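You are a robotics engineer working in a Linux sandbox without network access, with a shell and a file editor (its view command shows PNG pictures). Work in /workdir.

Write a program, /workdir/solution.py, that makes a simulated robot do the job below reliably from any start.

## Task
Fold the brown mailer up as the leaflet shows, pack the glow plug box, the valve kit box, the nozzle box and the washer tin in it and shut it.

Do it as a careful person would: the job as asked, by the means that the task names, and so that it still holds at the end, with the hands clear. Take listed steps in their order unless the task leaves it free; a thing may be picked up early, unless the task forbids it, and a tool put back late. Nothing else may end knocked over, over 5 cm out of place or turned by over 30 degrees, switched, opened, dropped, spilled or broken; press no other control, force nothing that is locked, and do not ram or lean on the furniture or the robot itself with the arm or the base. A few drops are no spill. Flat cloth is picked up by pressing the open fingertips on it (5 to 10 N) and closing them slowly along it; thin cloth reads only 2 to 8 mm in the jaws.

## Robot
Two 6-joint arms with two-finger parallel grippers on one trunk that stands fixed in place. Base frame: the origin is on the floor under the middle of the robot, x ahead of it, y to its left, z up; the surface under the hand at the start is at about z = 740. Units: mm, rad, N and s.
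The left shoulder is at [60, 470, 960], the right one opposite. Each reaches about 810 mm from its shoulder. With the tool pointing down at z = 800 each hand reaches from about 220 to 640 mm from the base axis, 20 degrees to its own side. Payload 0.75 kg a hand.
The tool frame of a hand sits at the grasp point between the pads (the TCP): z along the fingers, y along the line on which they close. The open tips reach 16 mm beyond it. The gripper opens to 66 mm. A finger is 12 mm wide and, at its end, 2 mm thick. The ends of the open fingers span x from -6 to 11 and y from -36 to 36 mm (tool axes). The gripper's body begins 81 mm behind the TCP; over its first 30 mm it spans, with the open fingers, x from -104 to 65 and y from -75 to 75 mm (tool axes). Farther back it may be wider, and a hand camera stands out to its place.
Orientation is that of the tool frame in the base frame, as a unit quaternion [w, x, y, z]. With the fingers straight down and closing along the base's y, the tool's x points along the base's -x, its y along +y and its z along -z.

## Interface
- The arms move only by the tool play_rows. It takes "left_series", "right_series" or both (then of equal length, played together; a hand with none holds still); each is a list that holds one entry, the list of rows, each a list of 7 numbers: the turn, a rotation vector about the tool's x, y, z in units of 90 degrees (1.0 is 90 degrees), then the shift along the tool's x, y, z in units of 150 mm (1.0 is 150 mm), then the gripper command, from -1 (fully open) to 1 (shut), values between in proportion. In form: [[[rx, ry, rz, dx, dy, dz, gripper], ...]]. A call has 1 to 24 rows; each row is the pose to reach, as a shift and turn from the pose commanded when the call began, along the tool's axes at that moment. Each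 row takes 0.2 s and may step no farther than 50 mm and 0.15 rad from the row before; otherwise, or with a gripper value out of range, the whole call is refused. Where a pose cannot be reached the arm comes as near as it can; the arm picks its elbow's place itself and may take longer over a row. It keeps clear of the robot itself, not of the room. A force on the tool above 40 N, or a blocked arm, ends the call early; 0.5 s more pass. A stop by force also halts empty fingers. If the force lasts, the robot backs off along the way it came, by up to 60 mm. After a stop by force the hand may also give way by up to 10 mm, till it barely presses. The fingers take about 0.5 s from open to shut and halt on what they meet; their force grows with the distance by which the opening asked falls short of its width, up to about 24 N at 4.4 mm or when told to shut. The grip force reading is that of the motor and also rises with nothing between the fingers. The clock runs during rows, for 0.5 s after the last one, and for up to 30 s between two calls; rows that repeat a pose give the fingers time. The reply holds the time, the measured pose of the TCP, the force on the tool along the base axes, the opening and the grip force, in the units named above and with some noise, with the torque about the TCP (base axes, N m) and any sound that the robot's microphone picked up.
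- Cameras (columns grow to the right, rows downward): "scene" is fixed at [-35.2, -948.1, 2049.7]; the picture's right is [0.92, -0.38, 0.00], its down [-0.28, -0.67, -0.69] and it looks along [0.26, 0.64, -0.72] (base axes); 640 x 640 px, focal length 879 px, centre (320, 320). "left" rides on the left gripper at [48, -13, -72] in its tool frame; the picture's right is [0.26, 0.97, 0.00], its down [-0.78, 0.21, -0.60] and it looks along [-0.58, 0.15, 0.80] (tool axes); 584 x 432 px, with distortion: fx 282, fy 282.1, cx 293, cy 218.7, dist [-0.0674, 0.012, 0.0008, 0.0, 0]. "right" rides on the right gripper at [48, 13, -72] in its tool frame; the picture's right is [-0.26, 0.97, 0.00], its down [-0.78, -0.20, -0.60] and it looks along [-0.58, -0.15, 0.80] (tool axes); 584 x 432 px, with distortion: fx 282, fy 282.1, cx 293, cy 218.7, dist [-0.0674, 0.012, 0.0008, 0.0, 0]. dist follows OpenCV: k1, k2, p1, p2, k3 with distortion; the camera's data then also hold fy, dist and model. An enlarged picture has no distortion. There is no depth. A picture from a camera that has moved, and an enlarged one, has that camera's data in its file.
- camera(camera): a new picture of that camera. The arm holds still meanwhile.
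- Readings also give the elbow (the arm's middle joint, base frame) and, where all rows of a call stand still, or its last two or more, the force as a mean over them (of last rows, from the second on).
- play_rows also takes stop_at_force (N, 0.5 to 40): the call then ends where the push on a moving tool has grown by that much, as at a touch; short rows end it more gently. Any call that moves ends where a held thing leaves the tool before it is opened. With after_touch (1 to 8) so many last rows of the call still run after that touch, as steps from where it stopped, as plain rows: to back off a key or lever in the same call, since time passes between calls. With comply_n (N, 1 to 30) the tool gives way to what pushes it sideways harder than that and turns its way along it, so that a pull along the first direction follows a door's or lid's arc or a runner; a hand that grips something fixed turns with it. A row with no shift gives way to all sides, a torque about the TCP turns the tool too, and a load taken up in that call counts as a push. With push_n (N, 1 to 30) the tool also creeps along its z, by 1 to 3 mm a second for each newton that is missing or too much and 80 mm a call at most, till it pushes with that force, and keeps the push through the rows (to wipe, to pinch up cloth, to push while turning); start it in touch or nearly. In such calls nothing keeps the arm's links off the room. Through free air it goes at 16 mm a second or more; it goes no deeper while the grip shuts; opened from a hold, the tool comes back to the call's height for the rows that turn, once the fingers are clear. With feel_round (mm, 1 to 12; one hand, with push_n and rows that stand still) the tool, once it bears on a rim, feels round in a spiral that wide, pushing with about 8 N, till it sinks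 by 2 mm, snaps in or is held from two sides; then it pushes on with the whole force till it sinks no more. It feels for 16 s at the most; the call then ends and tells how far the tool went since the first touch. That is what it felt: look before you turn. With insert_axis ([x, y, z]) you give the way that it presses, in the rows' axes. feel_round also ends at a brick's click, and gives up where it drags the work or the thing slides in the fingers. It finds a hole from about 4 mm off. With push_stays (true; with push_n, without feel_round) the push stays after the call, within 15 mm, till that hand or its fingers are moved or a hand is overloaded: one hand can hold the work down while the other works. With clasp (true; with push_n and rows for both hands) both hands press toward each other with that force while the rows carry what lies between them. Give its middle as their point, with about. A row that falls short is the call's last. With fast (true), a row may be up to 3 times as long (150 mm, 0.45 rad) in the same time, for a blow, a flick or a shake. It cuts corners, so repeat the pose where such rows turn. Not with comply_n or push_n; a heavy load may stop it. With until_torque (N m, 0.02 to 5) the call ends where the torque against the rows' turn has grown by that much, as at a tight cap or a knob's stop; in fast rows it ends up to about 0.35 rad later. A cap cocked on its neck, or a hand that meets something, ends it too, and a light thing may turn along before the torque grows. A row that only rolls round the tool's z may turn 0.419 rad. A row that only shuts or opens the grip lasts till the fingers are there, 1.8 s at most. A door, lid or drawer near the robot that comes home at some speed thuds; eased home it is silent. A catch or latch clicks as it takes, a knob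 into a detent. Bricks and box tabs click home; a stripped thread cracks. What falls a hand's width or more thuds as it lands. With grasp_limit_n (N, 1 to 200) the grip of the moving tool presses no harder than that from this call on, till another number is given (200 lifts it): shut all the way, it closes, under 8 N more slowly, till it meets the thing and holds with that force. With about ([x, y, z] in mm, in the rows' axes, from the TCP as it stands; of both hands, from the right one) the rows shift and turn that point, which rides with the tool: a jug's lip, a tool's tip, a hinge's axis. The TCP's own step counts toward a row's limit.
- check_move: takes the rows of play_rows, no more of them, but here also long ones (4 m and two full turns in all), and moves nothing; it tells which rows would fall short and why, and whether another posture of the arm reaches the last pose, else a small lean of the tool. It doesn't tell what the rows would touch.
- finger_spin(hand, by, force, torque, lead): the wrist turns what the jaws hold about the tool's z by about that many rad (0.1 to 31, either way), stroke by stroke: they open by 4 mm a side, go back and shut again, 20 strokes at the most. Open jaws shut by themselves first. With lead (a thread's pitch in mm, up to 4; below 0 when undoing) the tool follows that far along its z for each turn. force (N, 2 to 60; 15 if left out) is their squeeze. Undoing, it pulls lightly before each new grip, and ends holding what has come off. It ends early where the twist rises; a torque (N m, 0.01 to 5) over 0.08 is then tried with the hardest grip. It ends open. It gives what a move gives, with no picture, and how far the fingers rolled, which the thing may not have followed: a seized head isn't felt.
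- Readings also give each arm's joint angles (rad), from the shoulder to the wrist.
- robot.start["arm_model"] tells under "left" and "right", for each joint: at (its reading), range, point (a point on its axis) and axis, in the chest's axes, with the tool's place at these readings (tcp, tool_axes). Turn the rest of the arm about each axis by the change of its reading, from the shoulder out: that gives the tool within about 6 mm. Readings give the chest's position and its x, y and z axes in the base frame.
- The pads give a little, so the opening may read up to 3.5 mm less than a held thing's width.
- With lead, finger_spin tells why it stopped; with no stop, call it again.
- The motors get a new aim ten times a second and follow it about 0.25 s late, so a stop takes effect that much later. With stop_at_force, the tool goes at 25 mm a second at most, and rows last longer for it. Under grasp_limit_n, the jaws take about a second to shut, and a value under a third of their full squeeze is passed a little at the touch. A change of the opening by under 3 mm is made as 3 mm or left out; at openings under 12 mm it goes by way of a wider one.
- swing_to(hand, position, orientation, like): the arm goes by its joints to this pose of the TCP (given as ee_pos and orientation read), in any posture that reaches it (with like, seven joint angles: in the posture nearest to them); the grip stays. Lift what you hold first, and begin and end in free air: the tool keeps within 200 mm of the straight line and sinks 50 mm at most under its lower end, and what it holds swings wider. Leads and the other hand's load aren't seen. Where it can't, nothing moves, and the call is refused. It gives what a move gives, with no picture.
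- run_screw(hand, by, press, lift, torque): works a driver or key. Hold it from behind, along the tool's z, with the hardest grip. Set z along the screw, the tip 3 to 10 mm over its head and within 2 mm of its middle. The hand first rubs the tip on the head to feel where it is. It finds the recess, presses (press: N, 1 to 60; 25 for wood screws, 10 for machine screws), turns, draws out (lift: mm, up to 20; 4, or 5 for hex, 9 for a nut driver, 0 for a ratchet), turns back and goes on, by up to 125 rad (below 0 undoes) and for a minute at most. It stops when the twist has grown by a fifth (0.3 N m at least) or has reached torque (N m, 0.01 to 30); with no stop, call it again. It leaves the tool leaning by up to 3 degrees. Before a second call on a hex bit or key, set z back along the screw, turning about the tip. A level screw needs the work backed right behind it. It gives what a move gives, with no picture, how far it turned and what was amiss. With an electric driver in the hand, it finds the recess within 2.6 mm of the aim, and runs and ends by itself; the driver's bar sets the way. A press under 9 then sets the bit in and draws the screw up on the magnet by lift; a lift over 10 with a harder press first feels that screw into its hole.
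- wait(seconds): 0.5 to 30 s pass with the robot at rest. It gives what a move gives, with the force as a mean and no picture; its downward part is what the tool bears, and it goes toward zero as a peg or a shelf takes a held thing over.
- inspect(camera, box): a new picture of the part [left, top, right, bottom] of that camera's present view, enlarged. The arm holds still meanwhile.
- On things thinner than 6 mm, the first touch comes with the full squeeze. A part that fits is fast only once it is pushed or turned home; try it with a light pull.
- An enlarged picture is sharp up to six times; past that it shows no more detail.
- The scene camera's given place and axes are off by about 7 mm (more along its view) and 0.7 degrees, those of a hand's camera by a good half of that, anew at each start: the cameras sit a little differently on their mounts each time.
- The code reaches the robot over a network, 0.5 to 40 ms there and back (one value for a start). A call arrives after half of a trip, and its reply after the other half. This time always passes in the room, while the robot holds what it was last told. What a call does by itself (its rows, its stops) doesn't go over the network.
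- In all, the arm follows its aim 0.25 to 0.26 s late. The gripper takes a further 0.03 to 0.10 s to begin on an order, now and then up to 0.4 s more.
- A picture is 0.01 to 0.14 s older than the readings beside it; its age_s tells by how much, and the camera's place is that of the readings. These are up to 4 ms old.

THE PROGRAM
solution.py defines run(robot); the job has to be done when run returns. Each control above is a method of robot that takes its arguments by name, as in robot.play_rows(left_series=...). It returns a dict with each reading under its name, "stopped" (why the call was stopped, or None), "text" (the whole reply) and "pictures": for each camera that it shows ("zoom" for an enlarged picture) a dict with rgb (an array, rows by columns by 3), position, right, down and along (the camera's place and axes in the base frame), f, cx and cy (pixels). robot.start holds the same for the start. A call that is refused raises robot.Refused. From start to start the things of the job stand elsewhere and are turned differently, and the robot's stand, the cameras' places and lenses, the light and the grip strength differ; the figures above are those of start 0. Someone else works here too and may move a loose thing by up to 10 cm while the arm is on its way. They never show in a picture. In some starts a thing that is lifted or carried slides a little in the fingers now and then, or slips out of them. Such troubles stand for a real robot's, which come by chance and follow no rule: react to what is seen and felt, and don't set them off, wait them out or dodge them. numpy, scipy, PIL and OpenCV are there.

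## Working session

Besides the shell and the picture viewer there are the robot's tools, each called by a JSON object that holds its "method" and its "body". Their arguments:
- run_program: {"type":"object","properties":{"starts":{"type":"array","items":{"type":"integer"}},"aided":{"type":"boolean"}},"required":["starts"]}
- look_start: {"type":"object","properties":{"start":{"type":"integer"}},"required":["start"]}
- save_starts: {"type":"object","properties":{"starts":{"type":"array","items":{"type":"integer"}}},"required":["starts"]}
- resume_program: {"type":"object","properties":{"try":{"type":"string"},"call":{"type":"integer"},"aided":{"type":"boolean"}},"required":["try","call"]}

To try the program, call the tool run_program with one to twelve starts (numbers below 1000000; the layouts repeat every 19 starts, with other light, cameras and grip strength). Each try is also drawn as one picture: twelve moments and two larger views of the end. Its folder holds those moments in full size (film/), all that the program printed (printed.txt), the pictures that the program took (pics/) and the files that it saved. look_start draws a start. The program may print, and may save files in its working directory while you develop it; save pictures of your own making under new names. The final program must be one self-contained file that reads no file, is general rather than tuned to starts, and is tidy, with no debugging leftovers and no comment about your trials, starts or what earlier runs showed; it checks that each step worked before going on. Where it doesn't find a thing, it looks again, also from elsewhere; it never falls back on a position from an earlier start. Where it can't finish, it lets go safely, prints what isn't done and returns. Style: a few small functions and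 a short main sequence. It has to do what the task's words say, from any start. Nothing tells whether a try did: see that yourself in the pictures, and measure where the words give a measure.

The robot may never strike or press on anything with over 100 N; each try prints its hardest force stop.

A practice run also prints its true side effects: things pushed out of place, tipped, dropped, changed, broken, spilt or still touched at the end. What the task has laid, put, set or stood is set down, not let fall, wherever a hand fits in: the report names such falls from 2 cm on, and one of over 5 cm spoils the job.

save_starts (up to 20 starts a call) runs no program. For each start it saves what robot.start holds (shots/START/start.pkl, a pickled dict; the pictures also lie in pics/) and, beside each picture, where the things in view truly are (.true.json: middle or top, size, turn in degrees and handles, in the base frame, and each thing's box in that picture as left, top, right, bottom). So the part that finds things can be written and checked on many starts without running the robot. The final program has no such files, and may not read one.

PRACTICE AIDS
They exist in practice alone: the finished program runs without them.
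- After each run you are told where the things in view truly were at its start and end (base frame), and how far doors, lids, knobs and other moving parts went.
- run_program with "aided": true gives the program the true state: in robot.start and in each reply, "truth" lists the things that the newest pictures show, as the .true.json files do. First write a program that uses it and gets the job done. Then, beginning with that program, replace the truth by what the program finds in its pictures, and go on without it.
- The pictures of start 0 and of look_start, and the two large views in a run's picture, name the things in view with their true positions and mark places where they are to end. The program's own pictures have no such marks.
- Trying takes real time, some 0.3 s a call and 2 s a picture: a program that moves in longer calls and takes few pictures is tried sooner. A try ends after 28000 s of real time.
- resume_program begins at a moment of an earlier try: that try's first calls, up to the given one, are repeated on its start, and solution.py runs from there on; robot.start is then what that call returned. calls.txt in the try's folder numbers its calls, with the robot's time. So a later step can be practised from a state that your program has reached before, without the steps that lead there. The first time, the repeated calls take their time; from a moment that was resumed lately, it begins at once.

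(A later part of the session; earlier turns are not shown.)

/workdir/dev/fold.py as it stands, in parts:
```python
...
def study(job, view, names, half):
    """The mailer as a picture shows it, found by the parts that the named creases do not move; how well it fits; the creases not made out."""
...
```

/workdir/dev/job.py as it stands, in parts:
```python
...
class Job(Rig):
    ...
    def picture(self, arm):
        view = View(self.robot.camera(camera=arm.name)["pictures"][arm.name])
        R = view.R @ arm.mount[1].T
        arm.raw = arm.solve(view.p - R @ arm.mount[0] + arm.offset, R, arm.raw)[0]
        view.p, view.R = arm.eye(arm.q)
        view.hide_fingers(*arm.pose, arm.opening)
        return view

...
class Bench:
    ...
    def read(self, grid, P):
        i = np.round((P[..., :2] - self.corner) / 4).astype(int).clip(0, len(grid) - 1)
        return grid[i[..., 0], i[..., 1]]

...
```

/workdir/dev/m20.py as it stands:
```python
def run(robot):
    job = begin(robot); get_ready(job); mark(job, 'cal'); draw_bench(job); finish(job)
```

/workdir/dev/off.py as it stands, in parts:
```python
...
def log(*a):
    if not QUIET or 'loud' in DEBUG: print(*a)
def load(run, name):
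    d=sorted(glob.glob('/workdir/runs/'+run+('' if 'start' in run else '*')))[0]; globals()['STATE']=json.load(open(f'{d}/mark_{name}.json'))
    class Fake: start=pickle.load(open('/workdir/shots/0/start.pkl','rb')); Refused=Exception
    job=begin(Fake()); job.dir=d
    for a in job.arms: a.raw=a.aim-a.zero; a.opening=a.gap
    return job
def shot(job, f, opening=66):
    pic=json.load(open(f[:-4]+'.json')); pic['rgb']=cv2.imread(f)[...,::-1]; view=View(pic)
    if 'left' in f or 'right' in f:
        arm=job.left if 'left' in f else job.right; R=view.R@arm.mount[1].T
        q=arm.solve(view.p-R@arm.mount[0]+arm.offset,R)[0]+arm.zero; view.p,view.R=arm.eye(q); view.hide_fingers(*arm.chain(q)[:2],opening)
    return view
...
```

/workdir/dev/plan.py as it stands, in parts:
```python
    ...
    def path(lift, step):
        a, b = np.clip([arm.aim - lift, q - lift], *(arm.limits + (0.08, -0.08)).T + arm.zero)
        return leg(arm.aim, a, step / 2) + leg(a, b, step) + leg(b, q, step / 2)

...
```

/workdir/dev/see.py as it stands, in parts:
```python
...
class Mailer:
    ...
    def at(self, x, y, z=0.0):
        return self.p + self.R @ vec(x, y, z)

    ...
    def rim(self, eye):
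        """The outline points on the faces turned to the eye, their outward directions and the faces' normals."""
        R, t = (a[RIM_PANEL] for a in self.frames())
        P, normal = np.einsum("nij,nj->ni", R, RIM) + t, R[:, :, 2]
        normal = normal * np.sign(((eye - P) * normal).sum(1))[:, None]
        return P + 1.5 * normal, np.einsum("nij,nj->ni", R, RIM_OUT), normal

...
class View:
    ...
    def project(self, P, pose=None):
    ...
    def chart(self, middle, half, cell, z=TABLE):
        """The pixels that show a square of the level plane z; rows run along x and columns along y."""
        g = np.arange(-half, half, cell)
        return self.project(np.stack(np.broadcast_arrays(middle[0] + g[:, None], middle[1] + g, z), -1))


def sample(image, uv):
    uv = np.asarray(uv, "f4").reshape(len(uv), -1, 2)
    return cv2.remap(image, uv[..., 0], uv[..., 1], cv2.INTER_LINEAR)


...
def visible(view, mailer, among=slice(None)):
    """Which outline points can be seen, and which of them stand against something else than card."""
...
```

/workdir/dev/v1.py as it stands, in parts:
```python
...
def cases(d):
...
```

```bash
cd /workdir/dev; cat sides.py place.py main.py lid.py
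```

```text
def until(job, name, least, action, *arguments):
    """Repeats an action, which tells the angle it should leave, till the camera shows a crease bent far enough."""
    for k in range(5):
        if job.mailer.angles[name] >= least - 1.5 * k:
            return
        job.mailer.angles[name] = action(job, name, *arguments)
        if job.real:
            survey(job, job.arm, name)
    raise Failed(f"the {name} panel does not stay folded")


def hold(job, side):
    """The right hand keeps the mailer from sliding, by a side that is finished or still flat."""
    if job.held != side:
        stand_back(job)
        if "outer" + side in job.locked:
            pin(job, job.right, side, 22)
        else:
            press(job, job.right, (0, -185, 3), -45, 27)
        job.held = side


def lift_back(job, name):
    """Raises the back wall, and the lid with it, by its ear."""
    until(job, "back earL", 31, lever, (7,))
    hold(job, "R")
    grips = [(abs(slant + 37) / 30, 18, v, slant) for slant in range(-55, -19, 5) for v in (0, -6)]
    twist(job, "back earL", grips, {name: (job.mailer.angles[name], 25, 50, 70, 95, 46), "back earL": (56, 56, 50, 40, 30, 30)}, [name, "wingL"])
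    return 45


def fold_wall(job, name):
    start = job.mailer.angles[name]
    if name == "back":
        sweep(job, "lid", [(0, (30, 20, -5, -10), (70, 30))], {name: (start - 11, 152)}, 0.15, ["wingL", "back", "flap"], 25)
    else:
        sweep(job, name, [(0, 44, 45)], {name: (start * 0.9, 150)}, 0.35 * (start < 60), dwell=12)
    return 84


def lift_front(job):
    until(job, "front", 32, lever, (-40, 40))


def raise_front(job):
    hold(job, "R")
    until(job, "front", 82, fold_wall)


def raise_back(job):
    until(job, "back", 38, lift_back)
    until(job, "innerL", 29, lever, (0, -4, 4))
    hold(job, "R")
    until(job, "back", 81, fold_wall)


def fold_ear(job, name, v):
    sweep(job, name, [(0, (41, 38), v)], {name: (job.mailer.angles[name] - 14, 160)}, 0.5 * (job.mailer.angles[name] < 20))
    return 88


def fold_side(job, side):
    s, names, ears = 1 if side == "L" else -1, [part + side for part in ("outer", "top", "inner")], ["back ear" + side, "front ear" + side]
    course = lambda *rows: dict(zip(names, zip(*rows)))
    grips = lambda u, best: [(abs(slant - best) / 50 + abs(v - best) / 100, u, s * v, s * slant) for slant in range(-16, 41, 8) for v in (8, 20, 32)]
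    hold(job, "R" if side == "L" else "L")
    if job.mailer.angles[names[0]] < 25:
        until(job, names[2], 29, lever, (0, -4, 4))
        for ear, v in zip(ears, (16, -16)):
            until(job, ear, 80, fold_ear, s * v)
        twist(job, names[2], grips(37, 8), course((2, 6, 62), (45, 6, 50), (92, 3, 28), (46, 2, 36)))
    if job.mailer.angles[names[1]] < 25:
        twist(job, names[2], grips(-11, 32), course((62, 0, 3), (42, 60, 0), (34, 94, 0), (64, 58, 0), (48, 48, 10)), names + ears + ["front", "back"])
        job.mailer.angles.update(zip(names, (45, 44, 21)))
    if not job.locked:
        sweep(job, "front", [(0, 44, 50), (0, 44, -40)], {"front": (68, 100)}, 0, ears, 1)
        sweep(job, "flap", [(0, 20, 20)], {"back": (70, 98)}, 0.2, ["lid"], 1)
        job.mailer.angles.update(front=84, back=84)
    roll_over(job, side)
    if "click" not in job.heard:
        job.mailer.angles.update(zip(names, (55, 48, 52)))
        raise Failed("the side wall's tabs did not click home")
    job.locked += names + ears + ["front", "back"] * bool(job.locked)
    job.mailer.angles.update(dict.fromkeys(job.locked, 90))


def footprint(mailer):
    """Points on the outline of the mailer's low parts, in its own axes."""
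    P = Mailer(np.zeros(3), np.eye(3), mailer.angles).rim(1e5 * UP)[0][::2]
    return P[P[:, 2] < 45]


def passage(mailer, target, angle):
    """The course that turns the mailer by an angle about the middle of its footprint while it takes it to a place."""
    P, f = footprint(mailer), np.linspace(0, 1, 3 + int(abs(angle) / 20))
    middle = (P.min(0) + P.max(0)) / 2 @ mailer.R.T
    swung = np.array([middle - Rz(a) @ middle for a in f * angle])
    dx, dy, _ = (swung + np.outer(f, target.p - mailer.p - swung[-1])).T
    return {"dx": dx, "dy": dy, "turn": f * angle}


def drag(job, course):
    """Slides the mailer with both fingertips pressed on its base."""
    def pose(state, lean, toward, spin, up=0, press=0):
        m = job.mailer.bent(state)
        return m.at(0, 0, 3 + up + 5 * np.sin(np.radians(lean))), m.R @ hand(lean, toward, toward + spin), 66, -press * UP

    def build(*option):
        return [pose(s, *option, up) for s, up in zip(ends, (80, 0, 0, 80))], [job.mailer.bent(s) for s in ends]

    arm, states = job.arm, steps(course, 20)
    ends = states[:1] * 2 + states[-1:] * 2
    option, like = choose(job, arm, build, [(lean / 60, lean, toward, spin) for lean in (0, 12, 24) for toward in range(0, 360, 30) for spin in (0, 180)])
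    arrive(job, arm, like)
    job.move(arm, pose({}, *option, 5))
    job.move(arm, pose({}, *option), pose({}, *option, 0, 10), step=4, rest=1)
    job.move(arm, *[pose(s, *option, 0, 10) for s in states], step=10, rest=1)
    job.mailer = job.mailer.bent(states[-1])
    let_go(job, arm)


def shift(job, course):
    """Slides the mailer along a course, by its front wall once that is raised."""
    front = job.mailer.angles["front"]
    if front < 25:
        return drag(job, course)
    grips = [(abs(slant) / 40 + abs(v) / 80, 34, v, slant) for slant in (0, -15, 15) for v in (0, -30, 30)]
    course = {name: (*values, values[-1]) for name, values in course.items()}
    twist(job, "front", grips, {**course, "front": [max(front, 76)] * (len(course["turn"]) - 1) + [max(front, 42)]})


def rehearse(job, mailer, action, *arguments):
    """How hard the hardest move of an action would be with the mailer in some place."""
    rehearsal = Rehearsal(job, mailer); QUIET.append(1)
    try:
        action(rehearsal, *arguments)
        return max(rehearsal.costs)
    except Failed as why:
        WHY[:] = [why, len(rehearsal.costs)]
        return np.inf
    finally: QUIET.pop(); SCAN[:] = np.round(rehearsal.costs[1:], 1)


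def places(job, facings, distance, held):
    """Free places for the mailer, likeliest first: turned by about one of the facings from the left arm's line, about that far
    from its shoulder, and with the spot held (y) in the right hand's reach."""
    mailer, bench, found = job.mailer.levelled(), job.bench, []
    p = np.array(list(product(range(240, 541, 12), range(0, 421, 12), [TABLE])))
    (x, y, _), outline = (p - job.left.points[1]).T, footprint(mailer)
    for bearing in range(0, 360, 5) if mailer.angles["front"] >= 25 else [mailer.bearing]:
        P = placed(outline, p, Rz(bearing))
        clear = np.minimum(bench.aside(P), bench.support(P) + 0.25 * np.linalg.norm(outline, axis=1)).min(1)
        askew = np.min([abs((bearing - np.degrees(np.arctan2(y, x)) - facing + 180) % 360 - 180) for facing in facings], 0)
        stretch = np.linalg.norm((p + held * Rz(bearing)[:, 1] - job.right.points[1])[:, :2], axis=1)
        elbow_room = bench.aside(p - 280 * np.sign(held) * Rz(bearing)[:, 1] + 60 * UP)
        cost = (askew / 12 + ((np.hypot(x, y) - distance) / 60) ** 2 + (stretch - 640).clip(0) ** 2 / 900 * bool(held)
                + (30 - clear).clip(0) ** 2 / 250 + (20 - elbow_room).clip(0) / 15)
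        found += [(c, *at, bearing) for c, at in zip(cost[clear > 4], p[clear > 4])]
    found = np.array(found).reshape(-1, 5)
    while len(found):
        best = found[found[:, 0].argmin()]
        yield Mailer(best[1:4], Rz(best[4]), mailer.angles)
        found = found[np.linalg.norm((found - best)[:, 1:] * (1, 1, 1, 4), axis=1) > 36]


def arrange(job, stage, wish):
    """Moves the mailer, if need be, to where a rehearsal shows that the hands can do a stage with ease."""
    def clear(course):
        return min(job.bench.aside(placed(outline, m.p, m.R)).min() for m in map(mailer.bent, steps(course, 8)))

    mailer = job.mailer.levelled()
    outline, best = footprint(mailer), (rehearse(job, mailer, *stage) - 0.5, None); log('here', mailer.p, round(mailer.bearing), best[0], np.array(SCAN), WHY)
    if best[0] < 1.5:
        return
    stand_back(job)
    for k, target in zip(range(16), places(job, *wish)):
        if best[0] < 1.5 + k / 4:
            break
        angle = (target.bearing - mailer.bearing + 180) % 360 - 180
        for course in [passage(mailer, target, a) for a in (angle, angle - 360 * np.sign(angle)) if abs(a) < 250]:
            cost = max(min(0, clear({"turn": (0, 0)})) - clear(course), 0) / 4; log('way', target.p, round(target.bearing), round(course["turn"][-1]), round(cost, 1))
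            if cost < 4 and (cost := max(cost, rehearse(job, mailer, shift, course))) < best[0]:
                best = min(best, (max(cost, rehearse(job, target, *stage)), course), key=lambda b: b[0]); log('there', round(cost, 1), best[0], np.array(SCAN), WHY)
                if cost < 1.5:
                    break
    if best[1]:
        shift(job, best[1])
        survey(job, job.arm)
        job.mailer = job.mailer.levelled()
    elif np.isinf(best[0]):
        raise Failed("there is no place where the hands can do it")


def stand_back(job):
    """Lets go of whatever the hands hold or press, and parks them."""
    job.held = None
    for arm in job.arms:
        with suppress(Failed):
            if arm.taken_from:
                put_back(job, arm)
            elif arm.load.any():
                let_go(job, arm)
            elif off_fingers(*arm.pose, arm.opening, job.mailer.rim(1e5 * UP)[0]) < 25:
                job.move(arm, (None, None, max(arm.opening, 24)), rest=2)
                withdraw(job, arm, 90)
        park(job, arm)


STAGES = (("lift the front wall", (lift_front,), ((50,), 420, 0)),
          ("fold up the front wall", (raise_front,), ((50,), 410, -185)),
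          ("fold up the back wall", (raise_back,), ((50,), 390, -185)),
          ("fold the left side", (fold_side, "L"), ((20,), 430, -185)),
          ("fold the left wing", (wing, "L"), ((30,), 420, -185)),
          ("fold the right side", (fold_side, "R"), ((228,), 400, 82)),
          ("fold the right wing", (wing, "R"), ((228,), 390, 82)),
          ("find the things", (find_things,), None),
          ("pack the things", (pack,), ((60, 240), 360, 0)),
          ("shut the lid", (shut,), ((60, 245), 420, 0)))


def attempt(job, stage, wish):
    """Does a stage. After a mishap it looks at the mailer anew and goes on from what it sees."""
    for tries_left in (2, 1, 0):
        try:
            arrange(job, stage, wish)
            return stage[0](job, *stage[1:])
        except (Failed, job.robot.Refused) as why:
            log('FAILED', why)
            if not tries_left:
                raise
        stand_back(job)
        survey(job, job.arm, *loose(job))


def finish(job, first=0, last=99):
    for k, (task, stage, wish) in list(enumerate(STAGES))[first:last]:
        try:
            attempt(job, stage, wish); mark(job, 's%d' % (k + 1))
        except (Failed, job.robot.Refused) as why:
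            print(f"Not done: {', '.join(task for task, *_ in STAGES[k:])}. The reason: {why}.")
            break
    stand_back(job)


def pinch(job, name, spot, course, slants, touched=()):
    """Bends a crease between the fingertips, which follow a spot on the panel and one on its parent, given by (u, v, the way back from the crease).

    A row of the course holds the lid's angle, the crease's angle, the jaws' slack, the hand's least tilt against the parent and its push."""
    def state(row):
        return job.mailer.bent({"lid": row[0], name: row[1]})

    def pose(row, pitch, lag, flip, out=0):
        (crease, bent), flat = state(row).frame(name), state((row[0], 0)).frame(name)[1]
        tip = bent @ vec(*spot[:2], -1.5)
        x, _, z = tip @ flat + vec(spot[2], 0, 1.5)
        tilt = max(np.radians(row[3] + lag), np.arctan2(z, x))
        axes, gap = flat @ Ry(-np.degrees(tilt)) @ Rx(pitch), min(66, (z / np.sin(tilt) if tilt > 0.3 else np.hypot(x, z)) + row[2])
        return crease + tip - axes @ vec(gap / 2, 0, out + abs(pitch) / 12), axes @ Rz(90 * flip), gap, -row[4] * UP

    def build(*option):
        return [pose(course[0], *option, 50)] + [pose(row, *option) for row in course], [job.mailer, *map(state, course)]

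    option, like = choose(job, job.arm, build, [(abs(pitch) / 50 + lag / 50, pitch, lag, flip) for pitch, lag in slants for flip in (1, -1)], ["lid", name, *touched])
    arrive(job, job.arm, like)
    job.move(job.arm, pose(course[0], *option), step=15, grasp_limit_n=200)
    for part in np.array_split(np.vstack([np.linspace(a, b, 5)[1:] for a, b in zip(course, course[1:])]), PARTS[1]):
        job.move(job.arm, *[pose(row, *option) for row in part], step=8); dbg(job, 'pinch')


def fold_wing(job, name):
    s, lid = 1 if name[-1] == "L" else -1, job.mailer.angles["lid"]
    if job.mailer.angles[name] < 55:
        grips = [(abs(slant - 45) / 30, 33, 3 * s, -slant * s) for slant in range(15, 76, 10)]
        twist(job, name, grips, {name: (job.mailer.angles[name], 126, 66)}, ["lid"])
    course = [(job.mailer.angles[name] - 6, 8), (95, 4), (130, 0), (168, 0), *[(168, 0)] * 3, (130, 3), (96, 12)]
    pinch(job, name, (32, 6 * s, 32), [(lid, angle, slack, 55, 0) for angle, slack in course], product(range(-60, 61, 15), (0, 17, 33)))
    withdraw(job, job.arm, 70)
    return 96


def fold_flap(job, name):
    grips = [(abs(slant) / 40 + abs(v) / 60, 30, v, slant) for slant in range(-30, 31, 15) for v in (0, -20, 20)]
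    twist(job, name, grips, {name: (job.mailer.angles[name], 16, 71, 36), "lid": (job.mailer.angles["lid"], 9, 9, 1)}, ["lid"])
    return 35


def wing(job, side):
    if job.mailer.angles["wing" + side] < 88:
        hold(job, "R" if side == "L" else "L")
        until(job, "wing" + side, 90, fold_wing)


def tuck(job, name):
    """Pinches the ridge between lid and flap, which steers the flap in behind the front wall; then the rear finger presses the lid home."""
    lid, flap = job.mailer.angles["lid"], job.mailer.angles["flap"]
    course = [(lid - 2, flap - 8, 10, 70, 0), (lid + 8, 65, 6, 70, 0), (lid + 10, 95, 3, 68, 0), (lid + 12, 120, -2, 68, 0), (35, 120, -3, 68, 0), (55, 120, -3, 64, 0),
              (70, 115, -3, 55, 0), (75, 75, 0, 0, 0), (82, 40, 0, 0, 0), (90, 0, 0, 0, 0), *[(91, -6, 0, -5, 12)] * 3]
    pinch(job, "flap", (33, 0, 34), course, product(range(-30, 31, 10), [0]), ["front"])
    let_go(job, job.arm)
    job.mailer.angles["flap"] = 90
    return 90


def press_lid(job, name):
    press(job, job.arm, (-38, 0, 60), 0, 15, NAMES)
    let_go(job, job.arm)
    return 90


def shut(job):
    make_room(job, job.arm)
    until(job, "flap", 27, fold_flap)
    until(job, "lid", 70, tuck)
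    until(job, "lid", 87, press_lid)
```

```bash
cd /workdir/dev; cat dbg.py m20.py m21.py m22.py mk.sh fk.sh lg.sh off.py v1.py ov.py pm.py sub.py; ls ../runs | tail -14; ls ../runs/086_start2 ../runs/086_start2/pics | head -40
```

```text
import json, base64, zlib, pickle
np.set_printoptions(precision=1, suppress=True, linewidth=200)
QUIET = []; WHY = []
def log(*a):
    if QUIET and 'loud' not in DEBUG: return
    with open('log.txt', 'a') as f: print(*a, file=f)
ABBR = lambda n: ''.join(w[0] for w in n.replace('brown mailer ', '').split()).upper()
JOBS = [None]
class Spy:
    def __init__(s, robot, n): s.robot, s.n, s.start, s.Refused, s.T, s.scene, s.line = robot, n, robot.start, robot.Refused, {}, None, ''
    def __getattr__(s, name):
        def call(**k):
            try: r = getattr(s.robot, name)(**k)
            except s.Refused as e:
                log('  REFUSED', name, e); raise
            s.n += 1; s.last = r
            if 'scene' in r.get('pictures', {}): s.scene = r['pictures']['scene']
            extra = [l for l in r['text'].split('\n') if l and not l.startswith(('left_', 'right_', 'chest', 'clock', 'left joints', 'right joints', 'stops so'))]
            if (extra or r['stopped']) and name not in ('camera', 'inspect'): log('  TXT', s.n, r.get('clock'), extra, r['stopped'])
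            if r.get('truth'):
                T = {t['name']: t for t in r['truth']}; s.T.update(T); b = T.get('brown mailer')
                line = ' '.join('%s=%.0f' % (ABBR(n), t['now']) for n, t in sorted(T.items()) if 'now' in t and abs(t['now']) > .5) + ' ' + str(b and (*b['centre'], b['yaw']+90, b['tilt']))
                new = {ABBR(n): t['now'] for n, t in s.T.items() if 'now' in t}; old = s.line or {}
                if b: new.update(x=b['centre'][0], y=b['centre'][1], z=b['centre'][2], yaw=b['yaw']+90, tilt=b['tilt'])
                for k in ('nozzle box', 'valve kit box', 'glow plug box', 'washer tin'):
                    if k in T: new.update({k[:2]+'x': T[k]['centre'][0], k[:2]+'y': T[k]['centre'][1], k[:2]+'z': T[k]['centre'][2], k[:2]+'t': T[k]['tilt']})
                ch = {k: v for k, v in new.items() if abs(v - old.get(k, 0)) > (2.5 if v > 20 else 1.5)}
                if ch: log('   #%d' % s.n, ' '.join('%s=%.0f' % kv for kv in ch.items()))
                s.line = {**old, **ch}
            return r
        return call
def cam(job, c=None): job.robot.camera(camera=c or job.arm.name)
def zoom(job, P, size):
    s = job.robot
    if s.scene is None: s.camera(camera='scene')
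    c = s.scene; d = np.asarray(P, float)-c['position']; z = d@c['along']
    u, v = c['cx']+c['f']*(d@c['right'])/z, c['cy']+c['f']*(d@c['down'])/z; w = size/2*c['f']/z
    u = np.clip(u, w, 640-w); v = np.clip(v, w, 640-w)
    s.inspect(camera='scene', box=[int(u-w), int(v-w), int(u+w), int(v+w)])
def show(job, tag='', arm=None):
    if not job.real: return
    arm = arm or job.arm; m = job.mailer; p, R = arm.pose; pa, Ra = arm.chain(arm.aim)[:2]; r = arm.reply; h = R[:, 1]*arm.opening/2
    log(tag, r['clock'], 'tips', m.R.T@(p+h-m.at(0, 0)), m.R.T@(p-h-m.at(0, 0)), 'err', m.R.T@(p-pa), 'F', m.R.T@np.array(r.get(arm.name+'_mean force', r[arm.name+'_wrist_force'])), 'T', m.R.T@np.array(r[arm.name+'_torque'])*10, 'op', arm.opening, r[arm.name+'_finger_force'])
def overlay(view, m, tag):
    im = np.ascontiguousarray(view.picture['rgb'][..., ::-1]); im = (255*(im/255.)**.8).astype('u1')
    idx, ok = view.matched
    for (u, v), o in zip(view.project(m.rim(view.p)[0][idx]), ok): cv2.circle(im, (int(u*16), int(v*16)), 14, (255, 255, 0) if o else (0, 0, 255), -1, cv2.LINE_AA, 4)
    cv2.imwrite('ov_%s.jpg' % tag, im)
def plain(o):
    if isinstance(o, Bench): return {'B': base64.b64encode(zlib.compress(pickle.dumps({k: np.round(v).astype('i2') if np.ndim(v) == 2 else v for k, v in vars(o).items()}))).decode()}
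    if isinstance(o, Thing): return {'TH': plain(dict(name=o.name, p=o.p, bearing=o.bearing))}
    if isinstance(o, np.ndarray): return {'@': o.tolist()}
    if isinstance(o, tuple): return {'()': [plain(x) for x in o]}
    if isinstance(o, list): return [plain(x) for x in o]
    if isinstance(o, dict): return {k: plain(v) for k, v in o.items()}
    return o.item() if isinstance(o, np.generic) else o
def unplain(o):
    if isinstance(o, list): return [unplain(x) for x in o]
    if not isinstance(o, dict): return o
    if 'TH' in o:
        d = unplain(o['TH']); t = Thing(*[r for r in THINGS if r[0] == d['name']][0]); t.p, t.bearing = d['p'], d['bearing']; return t
    if 'B' in o:
        b = Bench.__new__(Bench); vars(b).update(pickle.loads(zlib.decompress(base64.b64decode(o['B'])))); return b
    return np.array(o['@']) if '@' in o else tuple(unplain(x) for x in o['()']) if '()' in o else {k: unplain(v) for k, v in o.items()}
ARMKEYS = 'offset q0 limits points axes R0 p0 zero lean load cmd aim gap mount lens wrist links taken_from'.split()
def mark(job, name, quiet=False):
    st = dict(n=job.robot.n, arms=[{k: getattr(a, k) for k in ARMKEYS} for a in job.arms], place=(job.mailer.p, job.mailer.R), angles=job.mailer.angles, arm=job.arm.name,
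              more={k: v for k, v in vars(job).items() if k not in ('robot', 'left', 'right', 'arms', 'arm', 'mailer', 'heard', 'costs')})
    json.dump(plain(st), open('mark_%s.json' % name, 'w')); log('@%s' % name) if quiet else log('== mark', name, job.robot.n, job.robot.last.get('clock'))
def begin(robot):
    st = unplain(globals().get('STATE'))
    spy = Spy(robot, st['n'] if st else 0); spy.last = robot.start
    if not st:
        JOBS[0] = Job(spy); return JOBS[0]
    job = JOBS[0] = Job.__new__(Job); job.robot, job.heard, job.arms, job.locked, job.costs, job.things, job.vacated, job.held = spy, '', [], [], [], [Thing(*r) for r in THINGS], [], None
    for name, d in zip(('left', 'right'), st['arms']):
        a = Arm.__new__(Arm); a.name, a.side = name, 1 if name == 'left' else -1; a.offset = np.zeros(3); a.taken_from = None; vars(a).update(d)
        if 'links' not in d:
            t, _, _, (_, s, e, _, w, _) = a.chain(np.zeros(6)); u = e-s; a.wrist, a.links = t-w, (np.linalg.norm(u), np.linalg.norm(w-e), np.arctan2(u[0], u[2]))
        a.read(robot.start); job.arms.append(a)
    spy.start = {**robot.start, 'pictures': {h: robot.start.get('pictures', {}).get(h) or spy.camera(camera=h)['pictures'][h] for h in ('left', 'right')}} if 'ake' not in str(type(robot)) else robot.start
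    job.left, job.right = job.arms; job.arm = getattr(job, st['arm']); job.mailer = Mailer(*st['place'], st['angles']); vars(job).update(st['more'])
    return job
TRUE = {'front': 'front wall', 'back': 'back wall', 'lid': 'lid', 'flap': 'tuck flap'}
for s_, w_ in (('L', 'left'), ('R', 'right')):
    TRUE.update({k+s_: w_+' '+v for k, v in {'front ear': 'front ear', 'back ear': 'back ear', 'wing': 'lid wing', 'outer': 'outer wall', 'top': 'wall top', 'inner': 'inner wall'}.items()})
def truth(job):
    for k, v in TRUE.items():
        t = job.robot.T.get('brown mailer '+v)
        if t: job.mailer.angles[k] = t['now']
DEBUG = []
def dbg(job, tag):
    if tag in DEBUG: show(job, tag)
    if tag+'!' in DEBUG: show(job, tag); cam(job)
PARTS = [1, 1]
QMIN = [0.7]
def T(job, *names): return {n: job.robot.T.get('brown mailer ' + TRUE[n], {}).get('now') for n in names}
FAKE = lambda job: 'ake' in str(type(job.robot.robot))
CLEAR = []
def why(job, arm, w, m, touched):
    c = crowding(job, arm, *w[:3], m, touched); names = ['room', 'floor', 'rival']
    names += [min(NAMES, key=lambda n: off_body(*w[:2], cloud(m, [n]))), min(set(NAMES) - set(touched), key=lambda n: off_fingers(*w[:3], cloud(m, [n]))) + '/f']
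    return '%s=%.1f' % (names[np.argmin(CLEAR)], c) if c > .3 else ''
def explain(job, arm, build, options, touched):
    if QUIET and 'loud' not in DEBUG: return
    for o, bend in product(options, (1, -1)):
        ways, ms = build(*o); out = []
        for w, m in zip(ways, ms):
            q, room = arm.solve(*w[:2], np.full(6, bend)); s = strain(q, room); jump = len(out) and np.abs(q - q_).max() > 1.3; q_ = q; out.append('JUMP' * int(jump) + ('%s' % q[2:] if s > .9 or 'q' in DEBUG else '') + why(job, arm, w, m, touched) * (bend > 0))
        log('  why', o, bend, '|'.join(out))
def draw_bench(job, path='bench.png'):
    b = job.bench; im = np.dstack([np.where(b.clear < 0, b.height * 2, 0), np.where(b.clear > 0, 80 + b.clear / 2, 0), 150 * (b.board > 0) + 100 * (b.support(np.indices(b.clear.shape).transpose(1, 2, 0) * 4 + b.corner) < 0)]).clip(0, 255).astype('u1')
    for i, j in ((job.mailer.rim(UP * 1e5)[0][:, :2] - b.corner) / 4).round().astype(int): im[i, j] = 255
    cv2.imwrite(path, im[::-1, ::-1])
def leaning(job, R):
    z = -job.mailer.R.T @ R[:, 2]; lean, toward = np.degrees(np.arccos(np.clip(z[2], -1, 1))), np.degrees(np.arctan2(z[1], z[0]))
    x = turn(Rz(toward) @ vec(0, -np.radians(lean), 0)) @ job.mailer.R.T @ R[:, 0]
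    return int(round(lean)), int(round(toward)), int(round(np.degrees(np.arctan2(x[1], x[0]))))
SCAN = []
LAST = []
def run(robot):
    job = begin(robot); get_ready(job); mark(job, 'cal'); draw_bench(job); finish(job)
def run(robot):
    job = begin(robot); finish(job)
def spot(view, thing, near, half, floor=BOARD):
    if thing.p is None:
        t = [t for t in JOBS[0].robot.robot.things if t['name'] == thing.name][0]; thing.p, thing.bearing = vec(*t['centre']), t['yaw']
    LAST[:] = [0]; return True
def run(robot):
    job = begin(robot); finish(job, 7)
#!/bin/bash
# mk.sh main.py [run mark]
cd /workdir/dev; cat base.py see.py job.py plan.py fold.py sides.py items.py pack.py lid.py place.py main.py dbg.py $1 > /workdir/solution.py
if [ -n "$2" ]; then d=$(ls -d /workdir/runs/$2* | head -1); python3 -c "
import json; s=json.load(open('$d/mark_$3.json')); open('/workdir/solution.py','a').write('\nSTATE = %r\n'%s); print('$(basename $d)', s['n'])"; fi
python3 -m py_compile /workdir/solution.py; rm -rf /workdir/__pycache__
#!/bin/bash
cd /workdir/dev; python3 fake.py ${1:-0}; sed -E 's/ +/ /g; s/\[ /[/g' /tmp/fk/log.txt | grep -Ev "^(\{|look|go|cal)" | cut -c1-${2:-260}
#!/bin/bash
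# lg.sh run_start width [from-pattern]
d=$(ls -d /workdir/runs/${1:-*} | tail -1); sed -E 's/ +/ /g; s/\[ /[/g; s/\.0([ ,)])/\1/g; s/\. / /g; s/([0-9]\.[0-9]{2})[0-9]+/\1/g; s/\[Failed\(.*//' $d/log.txt | sed -n "/${3:-.}/,\$p" | cut -c1-${2:-150}
# offline: the program's parts with the state of a mark, and a run's pictures as views
import os; os.environ['OMP_NUM_THREADS']=os.environ['OPENBLAS_NUM_THREADS']='1'
import glob, json, pickle, sys
D='/workdir/dev/'
for f_ in ('base.py','see.py','job.py','plan.py','fold.py','sides.py','items.py','pack.py','lid.py','place.py','main.py','dbg.py'):
    if os.path.exists(D+f_): exec(compile(open(D+f_).read(),f_,'exec'))
def log(*a):
    if not QUIET or 'loud' in DEBUG: print(*a)
def load(run, name):
    d=sorted(glob.glob('/workdir/runs/'+run+('' if 'start' in run else '*')))[0]; globals()['STATE']=json.load(open(f'{d}/mark_{name}.json'))
    class Fake: start=pickle.load(open('/workdir/shots/0/start.pkl','rb')); Refused=Exception
    job=begin(Fake()); job.dir=d
    for a in job.arms: a.raw=a.aim-a.zero; a.opening=a.gap
    return job
def shot(job, f, opening=66):
    pic=json.load(open(f[:-4]+'.json')); pic['rgb']=cv2.imread(f)[...,::-1]; view=View(pic)
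    if 'left' in f or 'right' in f:
        arm=job.left if 'left' in f else job.right; R=view.R@arm.mount[1].T
        q=arm.solve(view.p-R@arm.mount[0]+arm.offset,R)[0]+arm.zero; view.p,view.R=arm.eye(q); view.hide_fingers(*arm.chain(q)[:2],opening)
    return view
def files(job, pat='*'): return [f for f in sorted(glob.glob(job.dir+'/pics/'+pat+'.png')) if '/000_' not in f]
# v1.py 'run glob' : re-studies every survey picture
exec(open('/workdir/dev/off.py').read())
from multiprocessing import Pool
if len(sys.argv)>2 and sys.argv[2].endswith('.py'): exec(open(sys.argv[2]).read())
OUT=[]; log=lambda *a: OUT.append(a); overlay=lambda *a:None
def cases(d):
    L=open(d+'/log.txt').read().split('\n'); cams=[int(l.split()[0]) for l in open(d+'/calls.txt') if 'camera' in l]
    pics=[f for f in sorted(glob.glob(d+'/pics/*.png'),key=lambda f:int(os.path.basename(f).split('_')[0])) if '/000_' not in f]
    for i,l in enumerate(L):
        if l.startswith('@'):
            nxt=[x for x in L[i+1:i+14]]; nxt=nxt[:min([k for k,x in enumerate(nxt) if x.startswith('@')]+[99])]; g=[x for x in nxt if x.startswith('gauge')]
            if len(g)==1:
                m=re.match(r'gauge (\D+) (\S+) (\S+) (\S+)',g[0]); n=int(l[1:]); k=min(j for j,c in enumerate(cams) if c>n)
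                yield os.path.basename(d),n,k,m[1],float(m[2]),float(m[3]),float(m[4]) if m[4]!='None' else -99,[x for x in nxt if x.startswith('look')][0].split()[1]
def one(c):
    run,n,k,name,a,s,t,q=c; job=load(run,n); OUT.clear()
    view=shot(job,camera_files(job)[k]); m,quality,un=study(job,view,[name],48); g=[o for o in OUT if o[0]=='gauge'][0]
    return '%s@%d %s t%d|%d/%d/%s>%d/%d/%.2f'%(run[9:],n,name[0]+name[-1],t,a,s,q[1:],m.angles[name],g[3],quality), abs(m.angles[name]-t)<8 and g[3]>4 and quality>.6
if __name__=='__main__':
    C=[c for d in sorted(glob.glob('/workdir/runs/'+sys.argv[1])) for c in cases(d)]
    with Pool(2) as P: R=P.map(one,C,2)
    print(len(R),'good',sum(r[1] for r in R)); print('  '.join(r[0].replace('0.','.') for r in R if not r[1]))
# ov.py run cols scale call,call,...
import sys,glob,cv2,numpy as np
d=sorted(glob.glob('/workdir/runs/'+(sys.argv[1] if sys.argv[1]!='last' else '*')))[-1]
fs=sorted(glob.glob(d+'/ov_*.jpg')); cols=int(sys.argv[2]); s=float(sys.argv[3]); num=lambda f:int(f.split('ov_')[1][:-4])
if len(sys.argv)>4: fs=[min(fs,key=lambda f:abs(num(f)-int(i))) for i in sys.argv[4].split(',')]
ims=[cv2.putText(cv2.resize(cv2.imread(f),(int(584*s),int(432*s)),interpolation=cv2.INTER_AREA),f.split('ov_')[1][:-4],(3,14),0,.5,(0,255,255)) for f in fs]
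while len(ims)%cols: ims.append(ims[0]*0)
cv2.imwrite('/workdir/pics/m.png',np.vstack([np.hstack(ims[i:i+cols]) for i in range(0,len(ims),cols)])); print([num(f) for f in fs])
import sys,glob,cv2,numpy as np
d=sorted(glob.glob('/workdir/runs/'+(sys.argv[1] if sys.argv[1]!='last' else '')+'*'))[-1]
fs=sorted(glob.glob(d+'/pics/*.png')); cols=int(sys.argv[2]); s=float(sys.argv[3])
if len(sys.argv)>4: fs=[fs[int(i)] for i in sys.argv[4].split(',')] if sys.argv[4][-1].isdigit() else [f for f in fs if sys.argv[4] in f]
ims=[cv2.putText(cv2.resize(cv2.imread(f),(int(584*s),int((584 if 'zoom' in fs[0] else 432)*s)),interpolation=cv2.INTER_AREA),f.split('/')[-1][:-4],(3,14),0,.5,(0,255,255)) for f in fs]
while len(ims)%cols: ims.append(ims[0]*0)
cv2.imwrite('/workdir/pics/m.png',np.vstack([np.hstack(ims[i:i+cols]) for i in range(0,len(ims),cols)])); print(len(fs))
def sub(f,a,b,n=1):
    s=open(f).read(); assert a in s,(f,a); open(f,'w').write(s.replace(a,b,n))
082_start0
083_start0
084_start0
085_start0
086_start1
086_start11
086_start13
086_start15
086_start19
086_start2
086_start3
086_start4
086_start6
086_start7
../runs/086_start2:
bench.png
calls.txt
film
film.png
log.txt
mark_101.json
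mark_103.json
mark_105.json
mark_34.json
mark_45.json
mark_47.json
mark_56.json
mark_58.json
mark_60.json
mark_62.json
mark_67.json
mark_76.json
mark_79.json
mark_81.json
mark_83.json
mark_86.json
mark_89.json
mark_92.json
mark_95.json
mark_97.json
mark_99.json
mark_cal.json
mark_s1.json
ov_006.jpg
ov_008.jpg
ov_010.jpg
ov_012.jpg
ov_014.jpg
ov_016.jpg
ov_018.jpg
ov_021.jpg
ov_023.jpg
ov_025.jpg
ov_027.jpg
```

```bash
cd /workdir/dev; ls ../runs/086_start2/pics | tr '\n' ' ' | cut -c1-900; echo; head -12 ../runs/086_start2/calls.txt; grep -c camera ../runs/086_start2/calls.txt; ./lg.sh 086_start2 130 "mark s1"
```

```text
000_left.json 000_left.png 000_right.json 000_right.png 000_scene.json 000_scene.png 003_scene.json 003_scene.png 004_scene.json 004_scene.png 006_right.json 006_right.png 008_right.json 008_right.png 011_right.json 011_right.png 013_right.json 013_right.png 015_right.json 015_right.png 018_right.json 018_right.png 020_right.json 020_right.png 024_left.json 024_left.png 026_left.json 026_left.png 028_left.json 028_left.png 031_left.json 031_left.png 033_left.json 033_left.png 036_left.json 036_left.png 038_left.json 038_left.png 042_left.json 042_left.png 057_left.json 057_left.png 059_left.json 059_left.png 071_left.json 071_left.png 080_right.json 080_right.png 087_left.json 087_left.png 099_left.json 099_left.png 101_left.json 101_left.png 104_left.json 104_left.png 108_left.json 108_left.png 112_left.json 112_left.png 121_left.json 121_left.png 124_left.json 124_left.png 126_left.jso

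1 1.4 s swing_to
2 3.1 s swing_to
3 3.1 s camera
4 3.3 s camera
5 5.3 s swing_to
6 5.4 s camera
7 6.7 s swing_to
8 6.7 s camera
9 8.6 s swing_to
10 8.6 s camera
11 10.7 s swing_to
12 10.7 s camera
32
== mark s1 58 None
here [439.9 219 740 ] 21 0.78 [1.3 0.4] []
@58
go [0 0.] 0 12
@60
go [0 0.] 0 3
thread 2.61 [(1.1, 39, -162, -111), (1.4, 39, -162, -111)]
@62
go [0 0.] 0 27
look 0.92 160 [-1.4 1.9 1.7] -0.4
thread 3.81 [(0.9, 40, 179, 174), (0.9, 40, 179, -171), (0.4, 50, 179, -171), (0, 50, 179, -171), (0, 50, 159, 159), (0, 50, 159, 
@67
go [0.1 -0 ] 0.4 24
look 0.84 123 [-0.5 0.1 -1.6] -0.0
 #72 RIW=8 RWT=8 FW=60 ROW=2 x=468 z=790 yaw=15 tilt=19
 #73 x=472
 #75 RIW=4 RWT=3 FW=38 ROW=0 BW=3 y=237 z=760 tilt=7
 #76 FW=34
@76
go [0.2 -0 ] 0.2 28
gauge front 24 1.4 33.7
look 0.24 43 [28.8 -10.9 0.1] -8.2
@79
go [0 0.] 0 11
gauge front 108 -0.6 33.7
look 0.21 39 [29.5 -5.1 0.6] -8.4
@81
go [0.1 -0 ] 0.4 11
gauge front 90 -0.2 33.7
look 0.21 36 [37.1 -1.9 0.4] -9.3
@83
go [0.1 -0 ] 0.2 31
gauge front 57 -0.7 33.7
look 0.17 64 [52.1 -41.8 0.5] -11.7
@86
go [0.1 -0 ] 0.1 31
gauge front 51 -7.8 33.7
look 0.19 30 [22.1 -25 0.2] -7.4
FAILED the mailer could not be made out
@89
go [0 0.] 0 16
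 #90 L=3
 #92 BW=2
@92
go [0 0.] 0 26
 #93 LOW=2
@95
go [0 0.] 0 14
gauge front 42 2.5 33.7
look 0.26 46 [23.6 3.7 0.3] -7.8
@97
go [0 0.] 0 14
gauge front 6 6.8 33.7
look 0.26 70 [34.2 -11 0.1] -9.4
@99
go [0 0.] 0 13
gauge front 42 -5.6 33.7
look 0.21 34 [21.2 -27.6 0.3] -7.6
@101
go [0 0.] 0 16
gauge front 81 19.6 33.7
look 0.26 49 [-9 4.5 0.9] -5.5
@103
go [0 0.] 0 17
gauge front 66 -0.4 33.7
look 0.13 51 [15.8 -2.8 0.3] -4.0
@105
go [0 0.] 0 22
```

```bash
cd /workdir/dev; cat >> off.py <<'E'
def camera_files(job): return [f for f in sorted(glob.glob(job.dir+'/pics/*.png'),key=lambda f:int(os.path.basename(f).split('_')[0])) if '/000_' not in f]
E
time python3 v1.py '086*'
```

```text
141 good 72
11@167 bk t33|45/21/.74>48/0/.55  11@238 bk t43|54/3/.71>81/1/.45  11@248 bk t54|54/9/.54>52/6/.53  11@259 bk t68|105/0/.34>88/0/.30  11@265 bk t68|45/-1/.36>55/8/.34  11@267 bk t58|84/0/.17>81/1/.22  11@271 bk t58|60/15/.48>81/0/.28  11@281 bk t74|78/5/.54>86/-8/.17  11@295 ft t83|99/0/.73>81/0/.74  11@310 bk t74|78/0/.66>80/-1/.59  11@312 bk t74|105/0/.54>74/0/.64  11@315 bk t74|75/22/.44>73/11/.45  11@318 bk t74|75/8/.54>76/-3/.60  13@228 ft t34|105/0/.06>83/0/.04  13@230 ft t34|84/12/.36>82/0/.14  13@232 ft t34|33/26/.95>84/0/.17  15@119 ft t86|99/0/.72>85/0/.72  15@122 ft t86|90/0/.74>85/2/.74  15@124 ft t86|87/1/.76>82/3/.76  15@190 bk t34|45/20/.81>42/9/.80  15@237 bk t44|96/-1/.23>85/-4/.37  15@240 bk t44|66/0/.23>83/-5/.12  15@243 bk t44|120/-3/.35>82/0/.24  15@246 bk t44|111/-2/.26>44/28/.56  15@248 bk t44|111/4/.51>125/6/.54  19@83 ft t38|42/24/.45>32/14/.45  19@111 ft t38|99/0/.27>84/0/.29  19@114 ft t38|84/21/.23>84/0/.21  19@116 ft t38|87/5/.22>84/0/.29  19@118 ft t38|60/0/.31>83/0/.20  19@120 ft t38|84/16/.26>84/0/.25  19@144 ft t53|45/16/.5>82/0/.32  19@155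 ft t84|87/5/.59>82/9/.59  19@218 bk t33|45/8/.81>42/-7/.35  19@265 bk t51|99/0/.38>82/0/.30  19@268 bk t51|105/-2/.26>52/3/.63  19@270 bk t51|120/5/.55>119/4/.55  2@76 ft t33|24/1/.24>84/1/.22  2@79 ft t33|108/0/.21>84/0/.21  2@81 ft t33|90/0/.21>83/0/.24  2@83 ft t33|57/0/.17>82/0/.18  2@86 ft t33|51/-7/.19>82/-6/.20  2@95 ft t33|42/2/.26>87/0/.15  2@97 ft t33|6/6/.26>7/5/.26  2@99 ft t33|42/-5/.21>83/-5/.22  2@101 ft t33|81/19/.26>83/0/.12  2@103 ft t33|66/0/.13>82/0/.13  4@150 bk t26|39/33/.85>46/-7/.24  4@205 bk t45|66/0/.4>85/-1/.37  4@208 bk t45|39/0/.56>84/0/.56  4@247 bL t28|99/0/.39>87/0/.37  4@250 bL t28|75/0/.43>86/0/.43  4@252 bL t28|108/0/.43>88/0/.43  4@254 bL t28|90/-5/.32>86/-5/.34  4@256 bL t28|66/0/.5>88/0/.50  4@267 fL t89|87/1/.5>84/2/.50  4@269 fL t89|87/11/.5>88/12/.50  7@111 ft t38|12/7/.33>12/7/.33  7@113 ft t38|63/0/.18>84/0/.22  7@115 ft t38|93/0/.14>84/0/.10  7@117 ft t38|84/22/.29>83/0/.38  7@119 ft t38|63/0/.26>82/0/.19  7@144 ft t40|93/0/.38>85/0/.39  7@147 ft t40|84/20/.32>24/4/.37  7@149 ft t40|72/0/.3>84/0/.36  7@151 ft t40|51/0/.35>82/0/.33  7@153 ft t40|36/6/.45>35/6/.44  7@180 ft t40|81/0/.53>83/0/.53  7@183 ft t40|36/6/.46>34/6/.46
real	0m21.357s
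user	0m40.523s
sys	0m0.509s
```

```bash
cd /workdir/dev; cat > v2.py <<'E'
# v2.py run@n,run@n [patch]: draws re-studied survey pictures
import sys
argv=sys.argv; sys.argv=['x','none']+argv[2:]
src=open('/workdir/dev/v1.py').read().split("if __name__")[0]; exec(src)
ims=[]
for w in argv[1].split(','):
    r,n=w.split('@'); r=r if '_' in r else '086_start'+r
    c=[c for c in cases('/workdir/runs/'+r) if c[1]==int(n)][0]; job=load(r,int(n)); view=shot(job,camera_files(job)[c[2]])
    m,q,un=study(job,view,[c[3]],48); im=np.ascontiguousarray(view.picture['rgb'][...,::-1])
    for u,v in view.project(job.mailer.rim(view.p)[0])[visible(view,job.mailer)[0]][::2]: cv2.circle(im,(int(u),int(v)),1,(0,255,255),-1)
    idx,ok=view.matched
    for (u,v),o in zip(view.project(m.rim(view.p)[0][idx]),ok): cv2.circle(im,(int(u),int(v)),2,(255,255,0) if o else (0,0,255),-1)
    ims.append(cv2.putText(cv2.resize(im,None,fx=.75,fy=.75,interpolation=cv2.INTER_AREA),w,(3,14),0,.5,(0,255,255)))
while len(ims)%3: ims.append(ims[0]*0)
cv2.imwrite('/workdir/pics/m.png',np.vstack([np.hstack(ims[i:i+3]) for i in range(0,len(ims),3)]))
E
python3 v2.py 2@76,19@111,7@111,11@167,4@150,15@119
```

```text
(no output)
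```

View /workdir/pics/m.png

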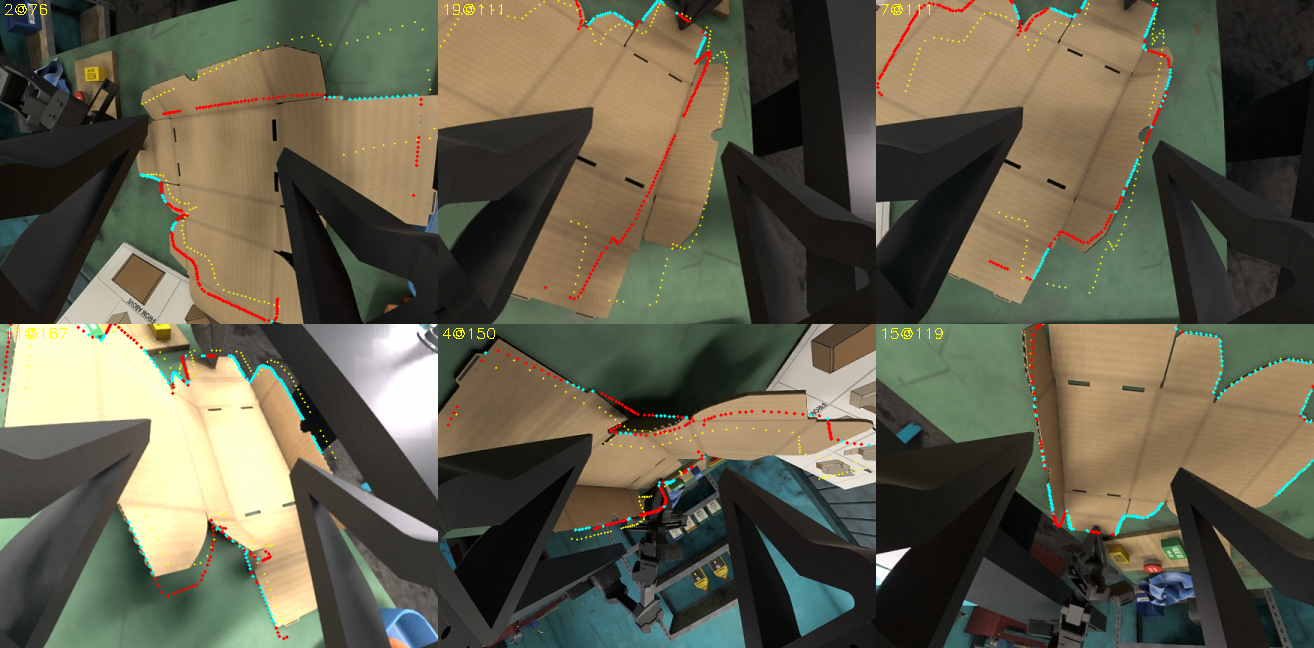

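```bash
cd /workdir/dev; cat > v3.py <<'E'
exec(open('/workdir/dev/off.py').read())
for d in sorted(glob.glob('/workdir/runs/086*')+glob.glob('/workdir/runs/069*')):
    if not os.path.exists(d+'/mark_cal.json'): continue
    job=load(os.path.basename(d),'cal'); out=[]
    for h in ('right','left'):
        c=[];g=[];n=[]
        for f in [f for f in camera_files(job) if h in f][:7]:
            v=shot(job,f); r=np.log(v.rgb[...,0]/v.rgb[...,1]); uv=v.chart(job.mailer.p,50,4); ok=sample(v.free,uv)>.99
            c+=list(sample(r,uv)[ok]); n+=list(r[(v.free<.1)&(v.rgb.max(2)<70)][::50])
            uv=v.chart(job.mailer.at(-90,180),20,4); g+=list(sample(r,uv)[sample(v.free,uv)>.99])
        out.append('%.2f/%.2f n%.2f g%.2f'%(np.percentile(c,5),np.median(c),np.median(n),np.median(g)))
    print(os.path.basename(d),out)
E
python3 v3.py; python3 - <<'E'
exec(open('/workdir/dev/off.py').read())
import timeit
job=load('086_start2',76); print(timeit.timeit(job.mailer.frames,number=1000))
E
```

```text
069_start11 ['0.15/0.16 n0.01 g-0.23', '-0.00/0.05 n0.02 g-0.10']
069_start12 ['0.16/0.16 n0.01 g-0.18', '0.16/0.16 n0.03 g-0.20']
069_start13 ['0.15/0.16 n-0.00 g-0.11', '0.13/0.18 n0.04 g-0.02']
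069_start5 ['0.17/0.17 n0.04 g-0.17', '0.19/0.19 n0.05 g-0.15']
069_start7 ['0.17/0.18 n0.01 g-0.23', '0.16/0.16 n0.01 g-0.24']
086_start11 ['0.15/0.16 n0.01 g-0.25', '-0.00/0.08 n0.02 g-0.21']
086_start13 ['0.15/0.16 n-0.00 g-0.14', '0.13/0.18 n0.04 g-0.01']
086_start15 ['0.10/0.16 n0.01 g-0.21', '0.17/0.18 n0.05 g-0.21']
086_start19 ['0.14/0.15 n-0.02 g-0.25', '0.19/0.20 n0.06 g-0.19']
086_start2 ['0.22/0.22 n0.07 g-0.19', '0.16/0.16 n0.02 g-0.25']
086_start3 ['0.13/0.14 n-0.00 g-0.24', '0.12/0.13 n-0.02 g-0.25']
086_start4 ['0.13/0.14 n-0.04 g-0.26', '0.16/0.17 n0.02 g-0.23']
086_start7 ['0.17/0.18 n0.01 g-0.23', '0.16/0.17 n0.01 g-0.24']
0.2203958979989693
```

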